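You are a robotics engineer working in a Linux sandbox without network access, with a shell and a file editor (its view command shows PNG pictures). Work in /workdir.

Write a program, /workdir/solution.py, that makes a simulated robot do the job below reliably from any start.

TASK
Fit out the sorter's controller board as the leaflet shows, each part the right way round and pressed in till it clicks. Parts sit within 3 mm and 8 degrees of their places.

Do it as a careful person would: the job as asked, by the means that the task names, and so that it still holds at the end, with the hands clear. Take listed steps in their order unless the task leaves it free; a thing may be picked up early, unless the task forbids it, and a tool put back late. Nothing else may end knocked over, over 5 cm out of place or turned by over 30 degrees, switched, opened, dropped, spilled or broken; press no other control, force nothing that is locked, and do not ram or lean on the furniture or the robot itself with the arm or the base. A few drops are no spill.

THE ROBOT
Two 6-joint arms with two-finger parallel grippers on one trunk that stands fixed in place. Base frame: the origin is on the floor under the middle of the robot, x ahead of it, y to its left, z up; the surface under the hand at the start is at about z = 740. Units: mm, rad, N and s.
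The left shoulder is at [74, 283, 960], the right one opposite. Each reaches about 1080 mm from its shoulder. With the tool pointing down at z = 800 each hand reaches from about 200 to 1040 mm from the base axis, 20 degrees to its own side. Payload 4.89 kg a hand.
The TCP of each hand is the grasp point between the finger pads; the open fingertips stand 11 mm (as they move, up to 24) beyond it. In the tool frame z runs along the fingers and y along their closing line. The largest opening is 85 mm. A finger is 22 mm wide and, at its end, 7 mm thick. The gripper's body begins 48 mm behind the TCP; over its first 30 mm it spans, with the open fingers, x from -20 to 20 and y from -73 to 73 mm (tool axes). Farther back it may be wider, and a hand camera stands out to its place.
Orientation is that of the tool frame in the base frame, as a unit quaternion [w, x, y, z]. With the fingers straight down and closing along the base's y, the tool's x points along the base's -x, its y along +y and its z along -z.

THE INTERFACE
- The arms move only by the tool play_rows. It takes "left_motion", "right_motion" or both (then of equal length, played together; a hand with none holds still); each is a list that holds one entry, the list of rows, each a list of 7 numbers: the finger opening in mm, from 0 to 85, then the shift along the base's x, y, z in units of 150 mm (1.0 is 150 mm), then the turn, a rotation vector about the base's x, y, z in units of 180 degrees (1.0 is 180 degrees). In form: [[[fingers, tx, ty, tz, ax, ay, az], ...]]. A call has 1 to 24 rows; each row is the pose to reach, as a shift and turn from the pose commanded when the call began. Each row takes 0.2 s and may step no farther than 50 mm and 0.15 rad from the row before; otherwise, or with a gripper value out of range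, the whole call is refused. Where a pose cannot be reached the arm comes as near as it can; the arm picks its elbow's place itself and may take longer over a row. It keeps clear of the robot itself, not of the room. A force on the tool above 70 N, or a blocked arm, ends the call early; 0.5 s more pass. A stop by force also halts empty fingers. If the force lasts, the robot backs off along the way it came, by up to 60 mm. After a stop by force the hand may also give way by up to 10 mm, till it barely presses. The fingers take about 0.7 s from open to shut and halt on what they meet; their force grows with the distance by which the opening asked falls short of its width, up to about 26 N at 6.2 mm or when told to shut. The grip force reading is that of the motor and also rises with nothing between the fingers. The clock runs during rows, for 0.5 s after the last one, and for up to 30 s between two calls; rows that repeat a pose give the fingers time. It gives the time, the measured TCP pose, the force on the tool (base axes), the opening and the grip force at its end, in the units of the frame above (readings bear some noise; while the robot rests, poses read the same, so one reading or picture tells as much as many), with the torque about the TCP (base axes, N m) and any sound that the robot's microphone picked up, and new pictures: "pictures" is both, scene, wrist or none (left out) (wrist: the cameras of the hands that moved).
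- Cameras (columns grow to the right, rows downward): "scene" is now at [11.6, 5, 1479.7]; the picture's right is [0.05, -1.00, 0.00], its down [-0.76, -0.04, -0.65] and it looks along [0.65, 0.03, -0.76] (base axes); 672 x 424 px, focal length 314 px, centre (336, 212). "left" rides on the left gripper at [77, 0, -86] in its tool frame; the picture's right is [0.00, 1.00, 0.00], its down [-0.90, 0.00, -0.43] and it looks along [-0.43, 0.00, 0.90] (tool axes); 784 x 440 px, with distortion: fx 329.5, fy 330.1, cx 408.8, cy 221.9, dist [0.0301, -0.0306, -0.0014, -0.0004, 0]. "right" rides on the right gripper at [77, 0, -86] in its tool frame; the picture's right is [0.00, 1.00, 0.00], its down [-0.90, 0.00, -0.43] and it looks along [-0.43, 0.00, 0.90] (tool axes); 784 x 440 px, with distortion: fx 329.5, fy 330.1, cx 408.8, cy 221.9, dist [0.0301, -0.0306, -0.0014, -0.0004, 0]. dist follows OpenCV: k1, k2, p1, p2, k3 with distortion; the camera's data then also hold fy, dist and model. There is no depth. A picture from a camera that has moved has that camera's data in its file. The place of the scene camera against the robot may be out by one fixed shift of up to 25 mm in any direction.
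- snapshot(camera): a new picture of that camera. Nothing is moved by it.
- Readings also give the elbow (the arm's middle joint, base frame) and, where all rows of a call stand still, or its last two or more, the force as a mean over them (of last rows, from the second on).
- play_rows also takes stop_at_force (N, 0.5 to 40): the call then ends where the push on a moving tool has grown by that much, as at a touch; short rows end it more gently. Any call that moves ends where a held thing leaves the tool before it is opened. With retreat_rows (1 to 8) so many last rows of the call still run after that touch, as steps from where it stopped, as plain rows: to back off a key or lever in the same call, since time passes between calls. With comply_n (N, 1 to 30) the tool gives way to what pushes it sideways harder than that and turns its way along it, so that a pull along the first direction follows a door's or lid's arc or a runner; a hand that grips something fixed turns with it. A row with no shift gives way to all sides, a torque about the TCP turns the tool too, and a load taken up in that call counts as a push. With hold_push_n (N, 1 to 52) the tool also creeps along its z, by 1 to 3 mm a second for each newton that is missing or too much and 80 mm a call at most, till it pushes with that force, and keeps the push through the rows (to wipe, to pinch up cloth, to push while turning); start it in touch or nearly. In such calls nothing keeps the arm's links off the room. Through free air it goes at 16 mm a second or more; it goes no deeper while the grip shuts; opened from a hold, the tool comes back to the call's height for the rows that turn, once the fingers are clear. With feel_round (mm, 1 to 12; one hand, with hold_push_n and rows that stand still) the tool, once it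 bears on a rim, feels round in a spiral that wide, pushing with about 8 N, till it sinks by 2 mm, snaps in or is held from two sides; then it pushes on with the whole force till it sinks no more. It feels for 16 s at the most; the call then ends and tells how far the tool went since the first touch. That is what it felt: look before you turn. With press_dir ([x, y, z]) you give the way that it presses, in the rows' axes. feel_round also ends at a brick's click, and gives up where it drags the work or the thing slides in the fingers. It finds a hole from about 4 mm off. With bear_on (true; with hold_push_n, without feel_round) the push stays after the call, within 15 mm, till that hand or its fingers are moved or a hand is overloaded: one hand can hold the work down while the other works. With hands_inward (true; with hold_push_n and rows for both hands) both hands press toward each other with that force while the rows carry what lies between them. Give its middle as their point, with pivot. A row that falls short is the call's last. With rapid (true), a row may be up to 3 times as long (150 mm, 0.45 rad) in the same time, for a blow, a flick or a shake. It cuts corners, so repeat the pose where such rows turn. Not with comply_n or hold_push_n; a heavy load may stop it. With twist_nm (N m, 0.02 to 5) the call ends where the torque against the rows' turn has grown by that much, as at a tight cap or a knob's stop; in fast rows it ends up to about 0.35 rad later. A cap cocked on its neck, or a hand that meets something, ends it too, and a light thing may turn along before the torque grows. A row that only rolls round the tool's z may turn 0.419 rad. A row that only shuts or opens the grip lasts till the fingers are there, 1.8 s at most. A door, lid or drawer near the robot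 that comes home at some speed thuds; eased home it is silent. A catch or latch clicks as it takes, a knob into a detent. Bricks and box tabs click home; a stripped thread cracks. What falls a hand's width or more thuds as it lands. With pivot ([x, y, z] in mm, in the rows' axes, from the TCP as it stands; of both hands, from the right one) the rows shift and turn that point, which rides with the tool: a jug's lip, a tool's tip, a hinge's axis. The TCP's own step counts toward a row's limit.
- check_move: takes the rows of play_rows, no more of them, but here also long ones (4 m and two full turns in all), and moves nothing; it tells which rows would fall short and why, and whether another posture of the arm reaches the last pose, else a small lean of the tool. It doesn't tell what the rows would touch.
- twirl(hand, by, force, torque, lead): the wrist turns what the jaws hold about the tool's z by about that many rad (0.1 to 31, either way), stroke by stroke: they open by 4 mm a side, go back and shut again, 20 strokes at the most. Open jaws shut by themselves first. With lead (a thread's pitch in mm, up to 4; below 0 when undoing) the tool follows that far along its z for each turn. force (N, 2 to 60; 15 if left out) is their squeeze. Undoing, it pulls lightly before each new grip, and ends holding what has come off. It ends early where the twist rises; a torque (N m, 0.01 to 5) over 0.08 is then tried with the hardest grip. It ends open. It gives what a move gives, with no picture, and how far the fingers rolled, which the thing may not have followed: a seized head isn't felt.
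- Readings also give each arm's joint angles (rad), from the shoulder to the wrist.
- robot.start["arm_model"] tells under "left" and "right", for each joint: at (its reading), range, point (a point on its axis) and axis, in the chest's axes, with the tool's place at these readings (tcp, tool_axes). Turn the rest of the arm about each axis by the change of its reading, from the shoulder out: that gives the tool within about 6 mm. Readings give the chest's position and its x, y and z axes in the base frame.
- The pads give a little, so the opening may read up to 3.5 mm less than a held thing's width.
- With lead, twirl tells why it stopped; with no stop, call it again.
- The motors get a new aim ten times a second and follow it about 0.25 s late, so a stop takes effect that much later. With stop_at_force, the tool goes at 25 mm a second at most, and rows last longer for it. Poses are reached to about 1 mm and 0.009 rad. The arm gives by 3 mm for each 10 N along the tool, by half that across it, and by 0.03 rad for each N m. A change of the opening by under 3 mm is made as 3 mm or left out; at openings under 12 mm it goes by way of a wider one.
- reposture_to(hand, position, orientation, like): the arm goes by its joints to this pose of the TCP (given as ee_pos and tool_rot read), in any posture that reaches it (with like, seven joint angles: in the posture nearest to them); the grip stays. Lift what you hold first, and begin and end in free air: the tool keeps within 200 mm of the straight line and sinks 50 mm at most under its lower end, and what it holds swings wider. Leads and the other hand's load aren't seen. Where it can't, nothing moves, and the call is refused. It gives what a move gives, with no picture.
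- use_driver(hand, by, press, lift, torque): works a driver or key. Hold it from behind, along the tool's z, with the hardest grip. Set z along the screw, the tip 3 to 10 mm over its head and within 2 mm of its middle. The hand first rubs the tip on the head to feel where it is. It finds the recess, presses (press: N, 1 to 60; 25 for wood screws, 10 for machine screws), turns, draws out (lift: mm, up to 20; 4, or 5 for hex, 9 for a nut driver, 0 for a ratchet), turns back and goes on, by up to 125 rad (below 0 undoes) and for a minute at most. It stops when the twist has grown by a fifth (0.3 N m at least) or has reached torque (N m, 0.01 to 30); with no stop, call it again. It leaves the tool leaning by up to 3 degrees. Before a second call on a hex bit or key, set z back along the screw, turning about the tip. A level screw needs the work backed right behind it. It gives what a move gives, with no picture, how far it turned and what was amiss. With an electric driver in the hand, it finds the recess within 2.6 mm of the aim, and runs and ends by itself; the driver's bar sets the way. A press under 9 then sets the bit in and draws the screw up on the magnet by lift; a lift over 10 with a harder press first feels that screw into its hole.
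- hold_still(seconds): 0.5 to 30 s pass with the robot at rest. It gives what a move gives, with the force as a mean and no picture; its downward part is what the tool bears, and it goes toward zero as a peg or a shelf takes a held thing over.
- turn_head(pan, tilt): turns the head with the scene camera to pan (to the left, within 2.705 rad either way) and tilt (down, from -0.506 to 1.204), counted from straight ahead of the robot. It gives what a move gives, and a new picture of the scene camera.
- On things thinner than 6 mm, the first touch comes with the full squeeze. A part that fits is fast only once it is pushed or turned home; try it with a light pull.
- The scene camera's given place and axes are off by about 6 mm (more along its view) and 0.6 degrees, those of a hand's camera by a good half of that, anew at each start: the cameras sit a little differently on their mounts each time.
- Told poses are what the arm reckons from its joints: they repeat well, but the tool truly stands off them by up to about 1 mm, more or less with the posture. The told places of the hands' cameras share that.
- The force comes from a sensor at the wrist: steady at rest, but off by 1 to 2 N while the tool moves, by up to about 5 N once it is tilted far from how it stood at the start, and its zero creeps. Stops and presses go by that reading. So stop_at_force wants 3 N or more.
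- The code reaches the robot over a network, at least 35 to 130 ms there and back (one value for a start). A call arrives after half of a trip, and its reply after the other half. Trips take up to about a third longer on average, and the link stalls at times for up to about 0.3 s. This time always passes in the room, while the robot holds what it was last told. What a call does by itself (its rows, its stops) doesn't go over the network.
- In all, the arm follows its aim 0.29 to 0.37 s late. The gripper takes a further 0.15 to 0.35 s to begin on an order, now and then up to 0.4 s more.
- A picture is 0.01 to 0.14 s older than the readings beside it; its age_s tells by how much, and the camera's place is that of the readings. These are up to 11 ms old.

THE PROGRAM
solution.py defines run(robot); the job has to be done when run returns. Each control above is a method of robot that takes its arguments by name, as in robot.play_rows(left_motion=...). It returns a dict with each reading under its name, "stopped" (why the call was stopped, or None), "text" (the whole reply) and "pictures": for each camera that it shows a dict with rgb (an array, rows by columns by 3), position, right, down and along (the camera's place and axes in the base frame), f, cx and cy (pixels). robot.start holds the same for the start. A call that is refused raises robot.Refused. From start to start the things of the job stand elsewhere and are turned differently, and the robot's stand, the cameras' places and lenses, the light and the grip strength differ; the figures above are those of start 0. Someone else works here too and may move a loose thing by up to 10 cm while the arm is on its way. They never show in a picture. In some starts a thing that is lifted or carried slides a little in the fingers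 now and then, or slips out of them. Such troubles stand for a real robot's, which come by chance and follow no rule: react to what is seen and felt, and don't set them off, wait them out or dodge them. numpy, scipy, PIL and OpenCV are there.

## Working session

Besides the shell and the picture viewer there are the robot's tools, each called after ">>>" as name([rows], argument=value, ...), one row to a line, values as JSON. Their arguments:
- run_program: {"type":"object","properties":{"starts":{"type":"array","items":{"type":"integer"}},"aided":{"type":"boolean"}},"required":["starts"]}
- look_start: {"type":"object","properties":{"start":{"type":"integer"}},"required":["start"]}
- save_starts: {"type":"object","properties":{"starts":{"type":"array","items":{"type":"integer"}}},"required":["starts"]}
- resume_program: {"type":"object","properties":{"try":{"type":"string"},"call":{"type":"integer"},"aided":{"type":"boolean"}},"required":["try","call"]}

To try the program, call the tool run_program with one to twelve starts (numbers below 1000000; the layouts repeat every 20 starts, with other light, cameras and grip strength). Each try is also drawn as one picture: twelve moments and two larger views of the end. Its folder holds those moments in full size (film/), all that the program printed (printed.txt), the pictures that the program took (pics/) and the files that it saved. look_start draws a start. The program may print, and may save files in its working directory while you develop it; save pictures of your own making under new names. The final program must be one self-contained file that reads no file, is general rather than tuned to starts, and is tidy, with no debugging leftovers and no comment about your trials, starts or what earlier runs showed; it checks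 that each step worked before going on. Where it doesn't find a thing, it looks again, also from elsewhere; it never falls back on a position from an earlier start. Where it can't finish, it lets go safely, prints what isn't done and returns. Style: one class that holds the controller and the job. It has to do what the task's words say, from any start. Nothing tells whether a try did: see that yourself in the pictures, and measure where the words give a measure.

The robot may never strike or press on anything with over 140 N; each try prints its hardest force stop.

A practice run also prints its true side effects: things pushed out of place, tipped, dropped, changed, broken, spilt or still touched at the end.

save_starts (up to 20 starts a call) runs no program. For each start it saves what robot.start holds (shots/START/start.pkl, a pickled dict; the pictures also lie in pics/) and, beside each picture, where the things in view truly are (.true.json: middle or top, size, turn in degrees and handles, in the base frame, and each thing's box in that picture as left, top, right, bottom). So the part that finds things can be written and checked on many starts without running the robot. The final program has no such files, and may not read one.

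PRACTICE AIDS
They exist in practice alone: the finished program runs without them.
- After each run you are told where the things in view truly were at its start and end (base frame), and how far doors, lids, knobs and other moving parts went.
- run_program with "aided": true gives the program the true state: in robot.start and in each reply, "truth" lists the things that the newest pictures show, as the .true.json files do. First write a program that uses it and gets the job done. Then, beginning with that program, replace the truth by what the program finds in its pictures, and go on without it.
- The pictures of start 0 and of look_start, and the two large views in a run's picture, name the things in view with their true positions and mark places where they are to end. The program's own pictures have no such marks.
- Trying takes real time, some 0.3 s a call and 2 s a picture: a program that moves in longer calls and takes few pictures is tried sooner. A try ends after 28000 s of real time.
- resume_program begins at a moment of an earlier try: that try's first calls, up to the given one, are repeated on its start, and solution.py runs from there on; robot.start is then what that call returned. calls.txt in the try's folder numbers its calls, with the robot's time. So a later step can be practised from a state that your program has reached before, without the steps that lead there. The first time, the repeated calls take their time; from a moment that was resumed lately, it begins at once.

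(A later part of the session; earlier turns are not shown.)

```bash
        self.send(hand, plan.pose @ tool_of(grip) @ shift(0, 0, -45), rest=1, pictures='wrist')
        seen = judged(name, plan.pose, patches_at(middle_of(part), [self.view(hand)]) or [make_patch(self.view(hand), middle_of(part))],
                      np.repeat([0.7, 0.015], 3))
        dbg(f'  pre {seen.quality:.2f}', np.round(middle_of(seen) - middle_of(part), 1)); show('pre', [self.view(hand)], [seen])  # DBG
        if seen.quality < 0.2:
            raise GiveUp(f'the {name} has moved')
        pose = shift(*(middle_of(seen) - middle_of(part)) * (1, 1, 0)) @ plan.pose
        tool = pose @ tool_of(grip)
        feel = 2.0 if grip.room < 1.2 and 'fuse' in name else 0.0
        arrived = self.move(hand, (tool @ shift(0, 0, -7), 5), (tool @ shift(0, 0, feel), 1.5), rest=1, stop_at_force=5)
        short = -(inverse(tool) @ self.reached(hand))[2, 3]
        dbg(f'  down arrived {arrived} short {short:.1f} room {grip.room:.1f} F', self.reply[hand + '_ft_force'])  # DBG
        if not arrived and short > (2.0 if 'fuse' in name else 3.5):
            tips = apply(self.reached(hand), [(0, side * (grip.gap + PAD_THICKNESS) / 2, tip_depth(grip.gap)) for side in (-1, 1)])
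            self.felt += [rod(x, y, 5, TABLE, z) for x, y, z in tips]
            self.move(hand, (tool @ shift(0, 0, -45), 15))
            raise GiveUp(f'something is in the way at the {name}')
        if not arrived or feel:
            self.move(hand, (tool @ shift(0, 0, -short - 0.7), 5))
        self.grasp(hand, name, pose, grip)
        self.loose = [other for other in self.loose if other is not part]
        self.move(hand, (shift(0, 0, 12) @ self.aimed(hand), 6), (shift(0, 0, 40) @ self.aimed(hand), 28))

    def measure_held(self, hand, views, flips, names=()):
        """Bring the grip on a held part up to date from these pictures; gives whether they showed it well."""
        held, tool = self.held[hand], self.reached(hand)
        guess = tool @ inverse(tool_of(held))
        seen = max((find_held(name, guess, tool, views, flips) for name in {held.name, *names}), key=lambda part: part.score)
        dbg(f'  held {hand} {seen.name} q {seen.quality:.2f} moved', np.round(step_of(inverse(guess) @ seen.pose) * (1, 1, 1, 57.3, 57.3, 57.3), 1)); show('held', views, [seen])  # DBG
        if seen.quality < 0.2:
            return False
        self.held[hand] = changed(held, name=seen.name, tips=inverse(seen.pose) @ tool @ shift(0, 0, tip_depth(held.width)))
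        return True

    def hand_over(self, giver, take, index):
        """Pass a part to the other hand, which takes it by its top."""
        taker, name = OTHER[giver], PLACES[index][0]
        meeting = self.meeting(giver, self.held[giver], take)
        self.gap[taker] = take.gap
        self.travel({giver: meeting @ tool_of(self.held[giver]), taker: meeting @ tool_of(take) @ shift(0, 0, -150)})
        for _ in range(3):
            self.play({giver: self.line(giver, (meeting @ tool_of(self.held[giver]), 45)),
                       taker: self.line(taker, (meeting @ tool_of(take) @ shift(0, 0, -45), 45))}, rest=1, pictures='wrist')
            if not self.measure_held(giver, [self.held_view(hand) for hand in HANDS], True):
                raise GiveUp(f'the {name} could not be made out in the fingers')
            pose = self.reached(giver) @ inverse(tool_of(self.held[giver]))
            takes = sorted(few(self.pressing_grips(taker, index)),
                           key=lambda grip: apart(pose @ grip.tips, self.aimed(taker))[1] > 60)
            take, meeting = self.best_take(giver, self.held[giver], takes)
            if take is None:
                raise GiveUp(f'the {name} lies badly in the fingers')
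            if apart(pose @ tool_of(take), self.aimed(taker))[1] < 25:
                break
            self.move(taker, (self.aimed(taker) @ shift(0, 0, -105), 45))
            self.play({giver: self.line(giver, (meeting @ tool_of(self.held[giver]), 45)),
                       taker: self.line(taker, (meeting @ tool_of(take) @ shift(0, 0, -150), 45))})
        else:
            raise GiveUp(f'the {name} keeps turning in the fingers')
        tool, self.gap[taker] = pose @ tool_of(take), take.gap
        self.move(taker, (tool @ shift(0, 0, -26), 15))
        arrived = self.move(taker, (tool @ shift(0, 0, -6), 5), (tool, 2), rest=1, stop_at_force=5)
        dbg('  take', arrived, np.round(take.tips[:3, 3], 1), np.round(step_of(inverse(tool) @ self.reached(taker))[:3], 1))  # DBG
        if apart(tool, self.reached(taker))[0] > 3.5:
            self.move(taker, (tool @ shift(0, 0, -45), 15))
            raise GiveUp(f'the other hand did not get round the {name}')
        self.grasp(taker, name, pose, take)
        give = self.held.pop(giver)
        self.set_fingers(giver, give.width + 8)
        self.play({giver: self.line(giver, (self.aimed(giver) @ shift(0, 0, -24), 12), (self.aimed(giver) @ shift(0, 0, -42), 18)),
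                   taker: [self.aim[taker]]}, rest=1, pictures='wrist')
        self.measure_held(taker, [self.held_view(hand) for hand in HANDS], True)

    def inspect(self, hand):
        """Show a part that is held by its top to the other hand's camera, which sees its pins from the side."""
        held, other = self.held[hand], OTHER[hand]
        for side in sorted((1, -1), key=lambda side: side):
            looking = changed(held, tips=frame(held.tips[:3, :3], (0, 0, 0)) @ turn('z', 90 * side) @ turn('y', -90) @ shift(0, 0, -40))
            meeting = self.meeting(other, looking, held)
            if meeting is not None:
                break
        else:
            raise GiveUp(f'the {held.name} cannot be shown to the other camera')
        self.gap[other] = 50.0
        self.travel({hand: meeting @ tool_of(held), other: meeting @ tool_of(looking) @ shift(0, 0, -110)})
        self.play({hand: [self.aim[hand]], other: self.line(other, (meeting @ tool_of(looking), 45))}, rest=1, pictures='wrist')
        if not self.measure_held(hand, [self.held_view(h) for h in HANDS], True):
            raise GiveUp(f'the {held.name} could not be made out in the fingers')

    def part_company(self):
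        """Draw an empty hand back from the one that holds a part."""
        for hand in HANDS:
            if hand not in self.held and math.dist(*(self.aimed(h)[:3, 3] for h in HANDS)) < 150:
                self.move(hand, (self.aimed(hand) @ shift(0, 0, -110), 45))

    def lay_down(self, hand):
        """Lay a held part on the bare table in front of the mat."""
        held = self.held[hand]
        others = [middle_of(part)[:2] for part in self.loose] + [np.array([1e4, 0])]
        spots = sorted(((-SIDE[hand] * x, y) for x in (70, 140, 0, 210) for y in (-215, -170)),
                       key=lambda spot: -min(90, *(math.dist(spot, other) for other in others)))
        tool = shift(*spots[0], 0) @ DOWN
        pose = tool @ inverse(tool_of(held))
        lowest = min(apply(pose, SHAPES[held.name].corners)[:, 2].min(), -tip_depth(held.width))
        tool = shift(0, 0, TABLE - lowest) @ tool
        self.send(hand, shift(0, 0, 20) @ tool)
        self.move(hand, (shift(0, 0, 6) @ tool, 5), (shift(0, 0, -2) @ tool, 1.5), stop_at_force=4)
        self.loose.insert(0, SimpleNamespace(name=held.name, pose=self.reached(hand) @ inverse(tool_of(held)), quality=1.0))
        del self.held[hand]
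        self.set_fingers(hand, held.width + 12)
        self.move(hand, (shift(0, 0, 45) @ self.aimed(hand), 15))

    def take_aim(self, hand, index):
        """Hold the part over its socket, and measure both in one picture."""
        self.part_company()
        self.send(hand, self.seat(index) @ shift(0, 0, 30) @ tool_of(self.held[hand]), rest=1, pictures='wrist')
        held, tool = self.held[hand], self.reached(hand)
        guess = tool @ inverse(tool_of(held))
        view = past(self.view(hand), [(SHAPES[PLACES[i][0]], self.seat(i)) for i in self.done] + [(SHAPES[held.name], guess)])
        board, share = fit_edges(BOARD, self.board, [view], (4, 3, 2, 1.5), (1.5, 1.5, 0.3, 0.001, 0.001, 0.01))
        seen = find_held(held.name, guess, tool, [self.held_view(hand)], False)
        near = judged(held.name, guess, [make_patch(self.held_view(hand), apply(guess, SHAPES[held.name].middle))], np.repeat([0.5, 0.012], 3))
        dbg(f'  aim board {share:.2f}', np.round(step_of(board)[[0, 1, 2, 5]] * (1, 1, 1, 57.3), 2), f'wide {seen.quality:.2f} {seen.score:.0f}', np.round(step_of(inverse(guess) @ seen.pose) * (1, 1, 1, 57.3, 57.3, 57.3), 1), f'near {near.quality:.2f} {near.score:.0f}', np.round(step_of(inverse(guess) @ near.pose) * (1, 1, 1, 57.3, 57.3, 57.3), 1)); show('aim', [self.view(hand)], [near])  # DBG
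        if share > 0.35:
            self.board = board
        if near.quality > 0.2:
            self.held[hand] = changed(held, tips=inverse(near.pose) @ tool @ shift(0, 0, tip_depth(held.width)))

    def press_in(self, hand, index):
        """Press the held part into its socket; gives whether it clicked."""
        held, seat = self.held[hand], self.seat(index)

        def at(z):
            return seat @ shift(0, 0, z) @ tool_of(held)

        def height():
            return (inverse(seat) @ self.reached(hand) @ inverse(tool_of(held)))[2, 3]

        self.clicked = False
        self.move(hand, (at(PIN + 6), 15), (at(PIN + 3), 3), rest=1)
        self.move(hand, (at(-1), 1.2), stop_at_force=14)
        dbg(f'  first {height():.1f} F', self.reply[hand + '_ft_force'], np.round((inverse(seat) @ self.reached(hand) @ inverse(tool_of(held)))[:2, 3], 1))  # DBG
        if height() > 4.5 and not self.clicked:
            self.move(hand, (at(height() + 1.5), 5))
            self.play({hand: [self.aim[hand]]}, rest=3, hold_push_n=24, feel_round=3)
            dbg(f'  felt {height():.1f} F', self.reply[hand + '_ft_force'], np.round((inverse(seat) @ self.reached(hand) @ inverse(tool_of(held)))[:2, 3], 1), self.reply['text'][:300])  # DBG
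            seat = seat @ shift(*(inverse(seat) @ self.reached(hand) @ inverse(tool_of(held)))[:2, 3], 0)
            self.aim[hand] = self.tool(hand)
        for z in (-6, -9, -12):
            if height() < 4.5 and (z == -6 or not self.clicked):
                self.move(hand, (at(z), 2), rest=1)
                dbg(f'  push {z} {height():.1f} F', self.reply[hand + '_ft_force'], self.clicked)  # DBG
        self.move(hand, (at(height() + 0.5), 4))
        return self.clicked

    def insert(self, hand, index):
        name = PLACES[index][0]
        for _ in range(3):
            self.take_aim(hand, index)
            if self.press_in(hand, index):
                break
            self.move(hand, (shift(0, 0, 12) @ self.aimed(hand), 4), (shift(0, 0, 40) @ self.aimed(hand), 28))
            self.inspect(hand)
        else:
            raise GiveUp(f'the {name} would not click in')
        held = self.held.pop(hand)
        self.set_fingers(hand, max(held.width + 6.5, 13))
        self.move(hand, (self.aimed(hand) @ shift(0, 0, -16), 8), (self.aimed(hand) @ shift(0, 0, -45), 30), rest=1, pictures='wrist')
        height, quality = height_in_socket(name, self.seat(index), [self.view(hand)])
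        dbg(f'  check height {height} q {quality:.2f}'); show('check', [self.view(hand)], [SimpleNamespace(name=name, pose=self.seat(index))])  # DBG
        self.done.add(index)

    # ------------------------------------------------------------ the job

    def recover(self):
        """Lay down whatever is held and get the hands clear."""
        if len(self.held) == 2:
            self.set_fingers('right', self.held.pop('right').width + 8)
        self.part_company()
        for hand in list(self.held):
            self.lay_down(hand)

    def fit(self, index):
        name = PLACES[index][0]
        part = self.locate(name)
        plan = self.plan(part, index)
        dbg(f'  plan {plan.way} {plan.hand} hold {plan.grip.hold:.1f} gap {plan.grip.gap:.0f} tips', np.round(plan.grip.tips[:3, 3], 1), np.round(plan.grip.tips[:3, 2], 2), plan.take and (round(plan.take.hold, 1), np.round(plan.take.tips[:3, 3], 1)))  # DBG
        self.pick(part, plan)
        if plan.way == 'lay down':
            self.lay_down(plan.hand)
        elif plan.way == 'hand over':
            self.hand_over(plan.hand, plan.take, index)
            self.insert(OTHER[plan.hand], index)
        else:
            self.inspect(plan.hand)
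            self.insert(plan.hand, index)

    def run(self):
        self.find_kit()
        self.loose = self.find_loose(self.wanted(), self.calibrate(), (0, 40), (470, 280), 24)
        for index, (name, _, _) in enumerate(PLACES):
            for _ in range(4):
                if index not in self.done:
                    dbg(f'== {index} {name} t={self.reply["clock"]:.0f}')  # DBG
                    try:
                        self.fit(index)
                    except GiveUp as trouble:
                        print(f'{name}: {trouble}')
                        self.recover()
        self.travel({hand: self.home(hand) for hand in HANDS})
        print('Not done:', self.wanted())


def run(robot):
    BoardFitter(robot).run()
E
cat >> src/e_plan.py <<'E'


def alike(a, b):
    """Whether two grips come in the same way."""
    return np.allclose(a.tips[:3, :3], b.tips[:3, :3], atol=0.01)


def deepest(grips):
    """Of the grips that differ in depth alone, the first."""
    first = {}
    for grip in grips:
        first.setdefault((*np.round(grip.tips[:3, :3], 2).ravel(), round(grip.tips[:3, 0] @ grip.tips[:3, 3], 1)), grip)
    return list(first.values())


def few(grips):
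    """The grips that come in as the first one does that closes the same way."""
    first = {}
    return [grip for grip in grips if alike(grip, first.setdefault(tuple(np.round(grip.tips[:3, 1])), grip))]
E
python - <<'E'
p='/workdir/src/c_kit.py'; s=open(p).read()
s=s.replace("return mount @ nudge(x[:6]), kit @ nudge(x[6:]), float(np.sqrt(np.mean(misfit(x)[:-12] ** 2)))","return mount @ nudge(x[:6]), kit @ nudge(x[6:])")
open(p,'w').write(s)
p='/workdir/src/b_models.py'; s=open(p).read()
s=s.replace("PIN = 7.0\n","PIN, KNOB_RISE = 7.0, 1.0\n")
open(p,'w').write(s)
E
cat > dev/build.py <<'E'
import glob,sys,re
src=''.join(open(f).read() for f in sorted(glob.glob('/workdir/src/?_*.py')))
dbg=open('/workdir/dev/dbg.py').read()
open('/workdir/dev/core.py','w').write(src+'\n\n'+dbg)
if len(sys.argv)>1:
    if sys.argv[1]=='final': out=''.join(l for l in src.splitlines(True) if '# DBG' not in l)
    else: out=src+'\n\n'+dbg+('' if sys.argv[1]=='debug' else '\n\n'+open('/workdir/dev/'+sys.argv[1]).read())
    open('/workdir/solution.py','w').write(out)
E
cat > dev/dbg.py <<'E'
import pickle
np.set_printoptions(suppress=True,linewidth=200)
_N=[0]
def dbg(*a):
    with open('log.txt','a') as f: print(*a,file=f)
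def show(tag,views,parts,spot=None):
    _N[0]+=1; ims=[]
    for v in views:
        c=middle_of(parts[0]) if parts else spot; half=40 if parts and parts[0].name in('processor','display') else 27; size=150
        uv=project(v,np.array(c,float)); h=half*v.focal[0]/apply(inverse(v.pose),c)[2]
        M=np.array([[size/2/h,0,size/2-uv[0]*size/2/h],[0,size/2/h,size/2-uv[1]*size/2/h]])
        im=cv2.warpAffine(v.rgb,M,(size,size),flags=cv2.INTER_CUBIC); im=(255*(im/max(60,np.percentile(im,98))).clip(0,1)**.7).astype(np.uint8)
        for p in parts:
            sh=SHAPES[p.name]; i=visible(sh,apply(inverse(p.pose),v.pose[:3,3])); pts=apply(p.pose,sh.points[i]); pts=pts[shows(v,pts)]
            for u,w in np.round(project(v,pts)@M[:,:2].T+M[:,2]).astype(int):
                if 0<=u<size and 0<=w<size: im[w,u]=(255,255,0)
        cv2.putText(im,f'{_N[0]} {tag}',(2,10),0,.38,(255,0,255)); ims.append(im)
    cv2.imwrite(f'd{_N[0]:03d}_{tag}.png',np.hstack(ims)[...,::-1]); dbg(f'      [{_N[0]}]')
    pickle.dump(([dict(vars(v),rgb=cv2.imencode('.png',v.rgb)[1],free=cv2.imencode('.png',v.free)[1],blockers=[(b.solids,P) for b,P in v.blockers]) for v in views],parts,spot),open(f'd{_N[0]:03d}_{tag}.pkl','wb'))
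E
python dev/build.py; cd dev; cat > q1.py <<'E'
from core import *
import time,collections
C=collections.Counter()
for s in map(int,sys.argv[1:]) if (sys:=__import__('sys')) else 0:
    A,_,P,K=pickle.load(open(f'A{s}.pkl','rb'))
    f=BoardFitter.__new__(BoardFitter); f.kit=K; f.board=np.eye(4); f.felt=[]; f.done=set(); f.held={}
    f.loose=[]
    for p in sorted(P,key=lambda p:-p.score*p.quality):
        if not any(overlap(p,o) for o in f.loose): f.loose.append(p)
    for i,(n,_,_) in enumerate(PLACES):
        c=[p for p in f.loose if p.name==n]
        if c:
            p=c[0]; t0=time.time()
            try:
                pl=f.plan(p,i); g=pl.grip; lean=np.degrees(np.arccos(-(pl.pose@g.tips)[2,2])); C[pl.way]+=1
                odd=pl.way=='lay down' or lean>20 or g.hold<2.3 or g.gap-g.span<6 or (pl.take and pl.take.hold<3.6)
                if odd or s==3: print(s,n,np.round(middle_of(p)),pl.way,pl.hand,'h%.1f lean%.0f gap%.0f room%.1f'%(g.hold,lean,g.gap,g.room),np.round(g.tips[:3,3],1),'cam%.0f'%g.tips[2,0],pl.take and ('%.1f'%pl.take.hold,np.round(pl.take.tips[:3,3],1),np.round(pl.take.tips[:3,1])),'%.1fs'%(time.time()-t0))
            except GiveUp as e: print(s,n,np.round(middle_of(p)),e)
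            f.loose=[q for q in f.loose if q is not p]
        f.done.add(i)
print(C)
E
OMP_NUM_THREADS=1 python q1.py 3
```

```text
3 display [-205.   10.   10.] press left h3.6 lean0 gap39 room2.1 [-0.   0.   3.5] cam-0 None 0.1s
3 processor [200.  10.  12.] press right h4.0 lean0 gap36 room2.1 [-0.   0.   2.8] cam-0 None 0.1s
3 driver [-353.  156.    2.] hand over left h2.8 lean0 gap29 room8.1 [ 0.   0.3 -5. ] cam-1 ('4.2', array([-0., -0., 11.]), array([-1.,  0.,  0.])) 7.2s
3 driver [298.  58.   9.] hand over right h2.9 lean1 gap31 room4.7 [ 0.   0.6 -4.7] cam-1 ('4.2', array([-0., -0., 11.]), array([-1.,  0.,  0.])) 6.4s
3 blue relay [-170.  135.    9.] hand over left h5.1 lean1 gap34 room1.9 [ 0.  -7.1  0.5] cam-1 ('5.2', array([-0. ,  0. , 12.9]), array([0., 1., 0.])) 16.0s
3 orange relay [-105.  124.    9.] hand over left h5.1 lean1 gap34 room1.9 [ 0.  -6.6  0.3] cam-1 ('5.2', array([-0. ,  0. , 13.9]), array([0., 1., 0.])) 14.5s
3 blue relay [ 232. -106.   10.] hand over right h4.8 lean1 gap34 room2.2 [0.  0.9 3.4] cam-1 ('5.0', array([-0. ,  0. , 15.9]), array([0., 1., 0.])) 16.9s
3 orange relay [-289.  -86.   10.] hand over left h4.5 lean1 gap34 room2.2 [0. 2. 2.] cam-1 ('5.1', array([-0. ,  0. , 14.9]), array([0., 1., 0.])) 17.9s
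3 yellow fuse [-333.  -39.    2.] lay down left h3.3 lean2 gap30 room0.8 [ 0.  -1.3  6.9] cam-1 None 1.8s
3 red fuse [299. 121.   2.] hand over right h2.4 lean1 gap29 room0.9 [ 0.  -0.1 -3.5] cam-1 ('4.3', array([-0.,  0., 10.]), array([0., 1., 0.])) 0.9s
3 purple fuse [185. -65.  15.] press right h5.1 lean0 gap16 room2.6 [0. 0. 2.] cam-0 None 0.1s
3 short plug [-278.   87.    5.] lay down left h4.1 lean2 gap33 room1.6 [ 1.5 -3.9  4.6] cam-0 None 2.4s
3 long plug [ 68. 157.   5.] hand over right h4.3 lean0 gap35 room1.8 [ 0.  -4.9 -4.4] cam1 ('5.1', array([-0. , -1.5,  8.3]), array([0., 1., 0.])) 12.1s
3 short plug [351. 102.   1.] hand over right h1.2 lean40 gap20 room0.6 [ 0.   2.9 -5.3] cam-1 ('4.6', array([-0. , -1.5,  9.3]), array([0., 1., 0.])) 6.3s
3 medium plug [-185.  -34.    6.] hand over left h3.0 lean1 gap26 room2.3 [ 0.  -3.4 -5.9] cam-1 ('5.2', array([-0. , -1.5,  7.3]), array([0., 1., 0.])) 5.3s
3 knob [129. 133.   7.] press right h3.6 lean1 gap30 room8.6 [-0.  0. 10.] cam-0 None 0.3s
3 buzzer [187. 112.   9.] press right h4.3 lean1 gap27 room7.4 [0. 0. 2.] cam-0 None 0.6s
Counter({'hand over': 10, 'press': 5, 'lay down': 2})
```

```bash
cd /workdir; wc -l src/*; cat src/a_geo.py
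```

```text
  317 src/a_geo.py
  161 src/b_models.py
   67 src/c_kit.py
  328 src/d_parts.py
  175 src/e_plan.py
  587 src/f_job.py
 1635 total
"""Fits out the sorter's controller board.

The hand cameras are calibrated on the board itself. Each part is then found by fitting its
model to the pictures, picked up, passed to the other hand if it lies on its side, measured
once more in the fingers and pressed into its socket till it clicks.

Lengths are in mm. The kit's frame has its origin on the mat under the board's middle, x to
the right and y away from the reader. A part's frame has its origin where it meets its socket.
"""
import functools
import itertools
import math
from types import SimpleNamespace

import cv2
import numpy as np
from scipy.optimize import least_squares
from scipy.spatial import ConvexHull
from scipy.spatial.transform import Rotation


def changed(record, **values):
    return SimpleNamespace(**{**vars(record), **values})


# ---------------------------------------------------------------- poses

def frame(rot=None, at=(0, 0, 0)):
    """A 4 x 4 pose."""
    pose = np.eye(4)
    if rot is not None:
        pose[:3, :3] = rot
    pose[:3, 3] = at
    return pose


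def shift(x, y, z):
    return frame(None, (x, y, z))


def turn(axis, degrees):
    i, j = {'x': (1, 2), 'y': (2, 0), 'z': (0, 1)}[axis]
    pose, c, s = np.eye(4), math.cos(math.radians(degrees)), math.sin(math.radians(degrees))
    pose[[i, i, j, j], [i, j, i, j]] = c, -s, s, c
    return pose


def inverse(pose):
    return frame(pose[:3, :3].T, -pose[:3, :3].T @ pose[:3, 3])


def apply(pose, points):
    return np.asarray(points, float) @ pose[:3, :3].T + pose[:3, 3]


def nudge(steps):
    """The pose for a step of three shifts and a rotation vector, or the poses for many."""
    steps = np.asarray(steps, float)
    poses = np.tile(np.eye(4), (*steps.shape[:-1], 1, 1))
    poses[..., :3, :3] = Rotation.from_rotvec(steps[..., 3:]).as_matrix()
    poses[..., :3, 3] = steps[..., :3]
    return poses


def step_of(pose):
    return np.r_[pose[:3, 3], Rotation.from_matrix(pose[:3, :3]).as_rotvec()]


def unit(v):
    return v / (np.linalg.norm(v, axis=-1, keepdims=True) + 1e-12)


def apart(a, b):
    """How many millimetres and degrees lie between two poses."""
    step = step_of(inverse(a) @ b)
    return np.linalg.norm(step[:3]), math.degrees(np.linalg.norm(step[3:]))


def swing(a, b):
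    """The rotation vector that takes direction a to direction b by the shortest way."""
    normal = np.cross(a, b)
    return unit(normal) * math.atan2(np.linalg.norm(normal), np.dot(a, b))


# ---------------------------------------------------------------- solids

def prism(outline, z0, z1, colour):
    return np.array(outline, float), z0, z1, colour


def box(x, y, dx, dy, z0, z1, colour=None):
    signs = ((-1, -1), (1, -1), (1, 1), (-1, 1))
    return prism([(x + a * dx / 2, y + b * dy / 2) for a, b in signs], z0, z1, colour)


def rod(x, y, diameter, z0, z1, colour=None, sides=12):
    a = np.arange(sides) * 2 * math.pi / sides
    return prism(np.c_[x + diameter / 2 * np.cos(a), y + diameter / 2 * np.sin(a)], z0, z1, colour)


def keyed(x, y, dx, dy, cut, z0, z1, colour):
    """A box whose two front corners are cut off."""
    a, b = dx / 2, dy / 2
    outline = [(-a, cut - b), (cut - a, -b), (a - cut, -b), (a, cut - b), (a, b), (-a, b)]
    return prism(np.add(outline, (x, y)), z0, z1, colour)


def corners_of(solid):
    outline, z0, z1, _ = solid
    return np.vstack([np.c_[outline, np.full(len(outline), z)] for z in (z0, z1)])


def make_body(solids):
    """A union of upright convex prisms, each given by its planes: the sides, the bottom and the top."""
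    normals, offsets, first = [], [], []
    for outline, z0, z1, _ in solids:
        sides = unit((np.roll(outline, -1, 0) - outline)[:, ::-1] * (1, -1))
        first.append(len(normals))
        normals += [(*side, 0) for side in sides] + [(0, 0, -1), (0, 0, 1)]
        offsets += [*(sides * outline).sum(1), -z0, z1]
    corners = np.vstack([corners_of(solid) for solid in solids])
    low, high = corners.min(0), corners.max(0)
    return SimpleNamespace(solids=solids, normals=np.array(normals), offsets=np.array(offsets), first=first,
                           corners=corners, low=low, high=high, middle=(low + high) / 2)


def make_shape(solids, pitch):
    """A body with points along its edges at about that pitch."""
    shape, ends, faces, smooth = make_body(solids), [], [], []
    for solid, base in zip(solids, shape.first):
        low, high = np.split(corners_of(solid), 2)
        n = len(low)
        for i in range(n):
            j = (i + 1) % n
            ends += [(high[i], high[j]), (low[i], low[j]), (low[j], high[j])]
            faces += [(base + i, base + n + 1), (base + i, base + n), (base + i, base + j)]
            smooth += [False, False, n > 8]
    ends = np.array(ends)
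    span = ends[:, 1] - ends[:, 0]
    length = np.linalg.norm(span, axis=1)
    count = np.where(length < 0.3, 0, np.maximum(1, np.round(length / pitch))).astype(int)
    edge = np.repeat(np.arange(len(count)), count)
    along = np.concatenate([(np.arange(n) + 0.5) / n for n in count if n])
    points, sides = ends[edge, 0] + along[:, None] * span[edge], shape.normals[np.array(faces)[edge]]
    bare = (distance(shape, points + 0.04 * sides[:, 0] - 0.1 * sides[:, 1]) > 0) \
        | (distance(shape, points + 0.04 * sides[:, 1] - 0.1 * sides[:, 0]) > 0)
    edge = edge[bare]
    shape.points, shape.sides, shape.tangents = points[bare], sides[bare], unit(span[edge])
    shape.lengths, shape.smooth = length[edge] / count[edge], np.array(smooth)[edge]
    return shape


def skin(body, pitch):
    """Points spread over a body's surface at about that pitch, with their normals, areas and colours."""
    def spread(length):
        count = max(1, round(length / pitch))
        return (np.arange(count) + 0.5) / count

    rows = []
    for (outline, z0, z1, colour), base in zip(body.solids, body.first):
        n, low, size = len(outline), outline.min(0), np.ptp(outline, axis=0)
        every = max(1, round(pitch / np.linalg.norm(outline[1] - outline[0]))) if n > 8 else 1
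        for i in range(0, n, every):
            a, span = outline[i], outline[(i + 1) % n] - outline[i]
            cells = list(itertools.product(spread(np.linalg.norm(span)), spread(z1 - z0)))
            area = every * np.linalg.norm(span) * (z1 - z0) / len(cells)
            rows += [((*(a + s * span), z0 + t * (z1 - z0)), body.normals[base + i], area, colour) for s, t in cells]
        cells = low + size * np.array(list(itertools.product(*map(spread, size))))
        within = cells[(cells @ body.normals[base:base + n, :2].T < body.offsets[base:base + n]).all(1)]
        rows += [((*cell, z), (0, 0, way), size.prod() / len(cells), colour)
                 for cell in within for z, way in ((z0, -1), (z1, 1))]
    points, normals, areas, colours = map(np.array, zip(*rows))
    bare = (distance(body, points + 0.05 * normals) > 0) & (areas > 0.1 * pitch ** 2)
    return points[bare], normals[bare], areas[bare], colours[bare]


def distance(shape, points):
    """About how far points lie outside a shape; negative inside."""
    heights = points @ shape.normals.T - shape.offsets
    return np.maximum.reduceat(heights, shape.first, axis=-1).min(-1)


def cast(shape, starts, ends):
    """How far (0 to 1) along each segment a shape is met; inf where it isn't."""
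    a = (np.atleast_2d(starts) @ shape.normals.T - shape.offsets).astype(np.float32)
    b = (np.atleast_2d(ends) @ shape.normals.T - shape.offsets).astype(np.float32)
    with np.errstate(divide='ignore', invalid='ignore'):
        t = a / (a - b)
    enter = np.maximum.reduceat(np.where(a > 0, np.where(b > 0, np.float32(2), t), np.float32(0)), shape.first, axis=1)
    leave = np.minimum.reduceat(np.where(b > 0, t, np.float32(1)), shape.first, axis=1)
    return np.where(enter < np.minimum(leave, 1), enter, np.inf).min(1)


def visible(shape, eye):
    """Indices of the shape's edge points that show from eye."""
    facing = np.einsum('nkj,nj->nk', shape.sides, unit(eye - shape.points)) > 0.02
    index = np.flatnonzero(np.where(shape.smooth, facing[:, 0] != facing[:, 1], facing.any(1)))
    lift = np.where(facing[index, :, None], 0.06, -0.03) * shape.sides[index]
    return index[np.isinf(cast(shape, shape.points[index] + lift.sum(1), eye))]


# ---------------------------------------------------------------- pictures

def blurred(image, sigma):
    return cv2.GaussianBlur(image.astype(np.float32), (0, 0), sigma)


def make_view(picture):
    """A picture with its lens, its camera's pose (right, down, along) and the things known to be in the way."""
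    u, _, v = np.linalg.svd(np.array([picture[k] for k in ('right', 'down', 'along')], float).T)
    rgb = np.ascontiguousarray(picture['rgb'], np.uint8)
    return SimpleNamespace(rgb=rgb, free=np.ones(rgb.shape[:2], np.uint8), pose=frame(u @ v, picture['position']),
                           focal=np.array([picture['f'], picture.get('fy', picture['f'])]),
                           centre=np.array([picture['cx'], picture['cy']]) - 0.5,
                           lens=np.array(picture.get('dist', np.zeros(5)), float), tint=np.zeros(2), blockers=[])


def past(view, blockers):
    """The same view with these bodies, each at its pose, in the way as well."""
    return changed(view, blockers=view.blockers + blockers)


def pixels(view, local):
    """Pixels of points given in the camera's axes."""
    depth = np.maximum(local[..., 2], 1.0)
    x, y = local[..., 0] / depth, local[..., 1] / depth
    r = np.minimum(x * x + y * y, 2.4)
    k1, k2, p1, p2, k3 = view.lens.astype(local.dtype)
    gain = 1 + r * (k1 + r * (k2 + r * k3))
    u = x * gain + 2 * p1 * x * y + p2 * (r + 2 * x * x)
    v = y * gain + 2 * p2 * x * y + p1 * (r + 2 * y * y)
    return (np.stack([u, v], -1) * view.focal + view.centre).astype(local.dtype)


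def project(view, points):
    return pixels(view, apply(inverse(view.pose), points))


def sample(view, points):
    """The colours at a grid of points, and which of the points the picture shows."""
    local = apply(inverse(view.pose), points).astype(np.float32)
    uv = pixels(view, local)
    shown = (cv2.remap(view.free, uv, None, cv2.INTER_NEAREST) > 0) \
        & (np.hypot(local[..., 0], local[..., 1]) < 1.5 * local[..., 2])
    return cv2.remap(view.rgb, uv, None, cv2.INTER_CUBIC, borderMode=cv2.BORDER_REPLICATE), shown


def blank(view, solids, pose):
    """Leave out of a picture all that these solids cover."""
    for solid in solids:
        corners = apply(inverse(view.pose) @ pose, corners_of(solid))
        local = np.vstack([share * corners[:, None] + (1 - share) * corners for share in np.linspace(0, 0.5, 12)])
        local = local[np.hypot(local[..., 0], local[..., 1]) < 2.2 * local[..., 2]]
        if len(local):
            cv2.fillConvexPoly(view.free, cv2.convexHull(np.round(pixels(view, local)).astype(np.int32)), 0)


def shows(view, points, margin=3):
    """Which points lie within the picture and behind nothing known."""
    uv = project(view, points)
    shown = ((uv > margin) & (uv < np.array(view.rgb.shape[1::-1]) - 1 - margin)).all(-1)
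    u, v = np.round(uv[shown]).astype(int).T
    shown[shown] = view.free[v, u] > 0
    for shape, pose in view.blockers:
        back = inverse(pose)
        shown[shown] = np.isinf(cast(shape, apply(back, points[shown]), apply(back, view.pose[:3, 3])))
    return shown


def find_edges(view, points, tangents, reach):
    """Search across a model's edges for the picture's.

    Gives for each point the pixels that it moves across its edge per millimetre in x, y and z,
    the pixels that it is off, and a weight."""
    uv = project(view, points)
    low = np.maximum(uv.min(0) - reach - 6, 0).astype(int)
    high = (uv.max(0) + reach + 7).astype(int)
    smooth = blurred(view.rgb[low[1]:high[1], low[0]:high[0]], 0.7)
    normal = unit((project(view, points + 0.1 * tangents) - uv)[:, ::-1] * (1, -1))
    lever = np.stack([((project(view, points + 0.01 * axis) - uv) * normal).sum(1) / 0.01 for axis in np.eye(3)], 1)
    offsets = np.arange(-reach - 0.5, reach + 0.6, 0.5)
    grid = (uv[:, None] - low + offsets[None, :, None] * normal[:, None]).astype(np.float32)
    gx, gy = (cv2.remap(cv2.Scharr(smooth, cv2.CV_32F, 1 - k, k) / 32, grid, None, cv2.INTER_LINEAR) for k in (0, 1))
    nx, ny = normal[:, 0, None, None], normal[:, 1, None, None]
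    across = np.linalg.norm(gx * nx + gy * ny, axis=2)
    power = np.maximum(across - 0.7 * np.linalg.norm(gy * nx - gx * ny, axis=2), 0)[:, 1:-1]
    left, mid, right = across[:, :-2], across[:, 1:-1], across[:, 2:]
    power = np.where((mid >= left) & (mid > right), power, 0)
    best = (power / (power + 12) * np.exp(-0.5 * (offsets[1:-1] / (0.6 * reach)) ** 2)).argmax(1)
    left, mid, right, power = (a[np.arange(len(uv)), best] for a in (left, mid, right, power))
    fine = np.clip(0.25 * (left - right) / np.minimum(left - 2 * mid + right, -1e-3), -0.5, 0.5)
    return lever, offsets[best + 1] + fine, np.clip((power - 2) / 8, 0, 1)


def fit_edges(shape, pose, views, reaches, slack):
    """Move a shape till its edges lie on those of the pictures; gives the pose and the share of edges found.

    slack tells how far it is likely to be off, along and about its own axes."""
    first, prior, centred = pose, np.diag(np.array(slack, float) ** -2), shift(*shape.middle)
    for reach in reaches:
        rows = [np.zeros((1, 8))]
        for view in views:
            index = visible(shape, apply(inverse(pose), view.pose[:3, 3]))
            index = index[shows(view, apply(pose, shape.points[index]), reach + 2)]
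            if len(index):
                points = shape.points[index]
                lever, gap, weight = find_edges(view, apply(pose, points), shape.tangents[index] @ pose[:3, :3].T, reach)
                lever = lever @ pose[:3, :3]
                rows.append(np.c_[lever, np.cross(points - shape.middle, lever), gap, weight])
        rows = np.vstack(rows)
        slope, gap, weight = rows[:, :6], rows[:, 6], rows[:, 7]
        moved, step = step_of(inverse(first @ centred) @ pose @ centred), np.zeros(6)
        for width in (1, 0.5, 0.3, 0.3, 0.3):
            trusted = slope.T * (0.3 * weight / (1 + ((gap - slope @ step) / (width * reach)) ** 2) ** 2)
            step = np.linalg.solve(trusted @ slope + prior, trusted @ gap - prior @ moved)
        pose = pose @ centred @ nudge(step) @ inverse(centred)
    return pose, float((weight * np.exp(-0.5 * (gap - slope @ step) ** 2)).mean())
```

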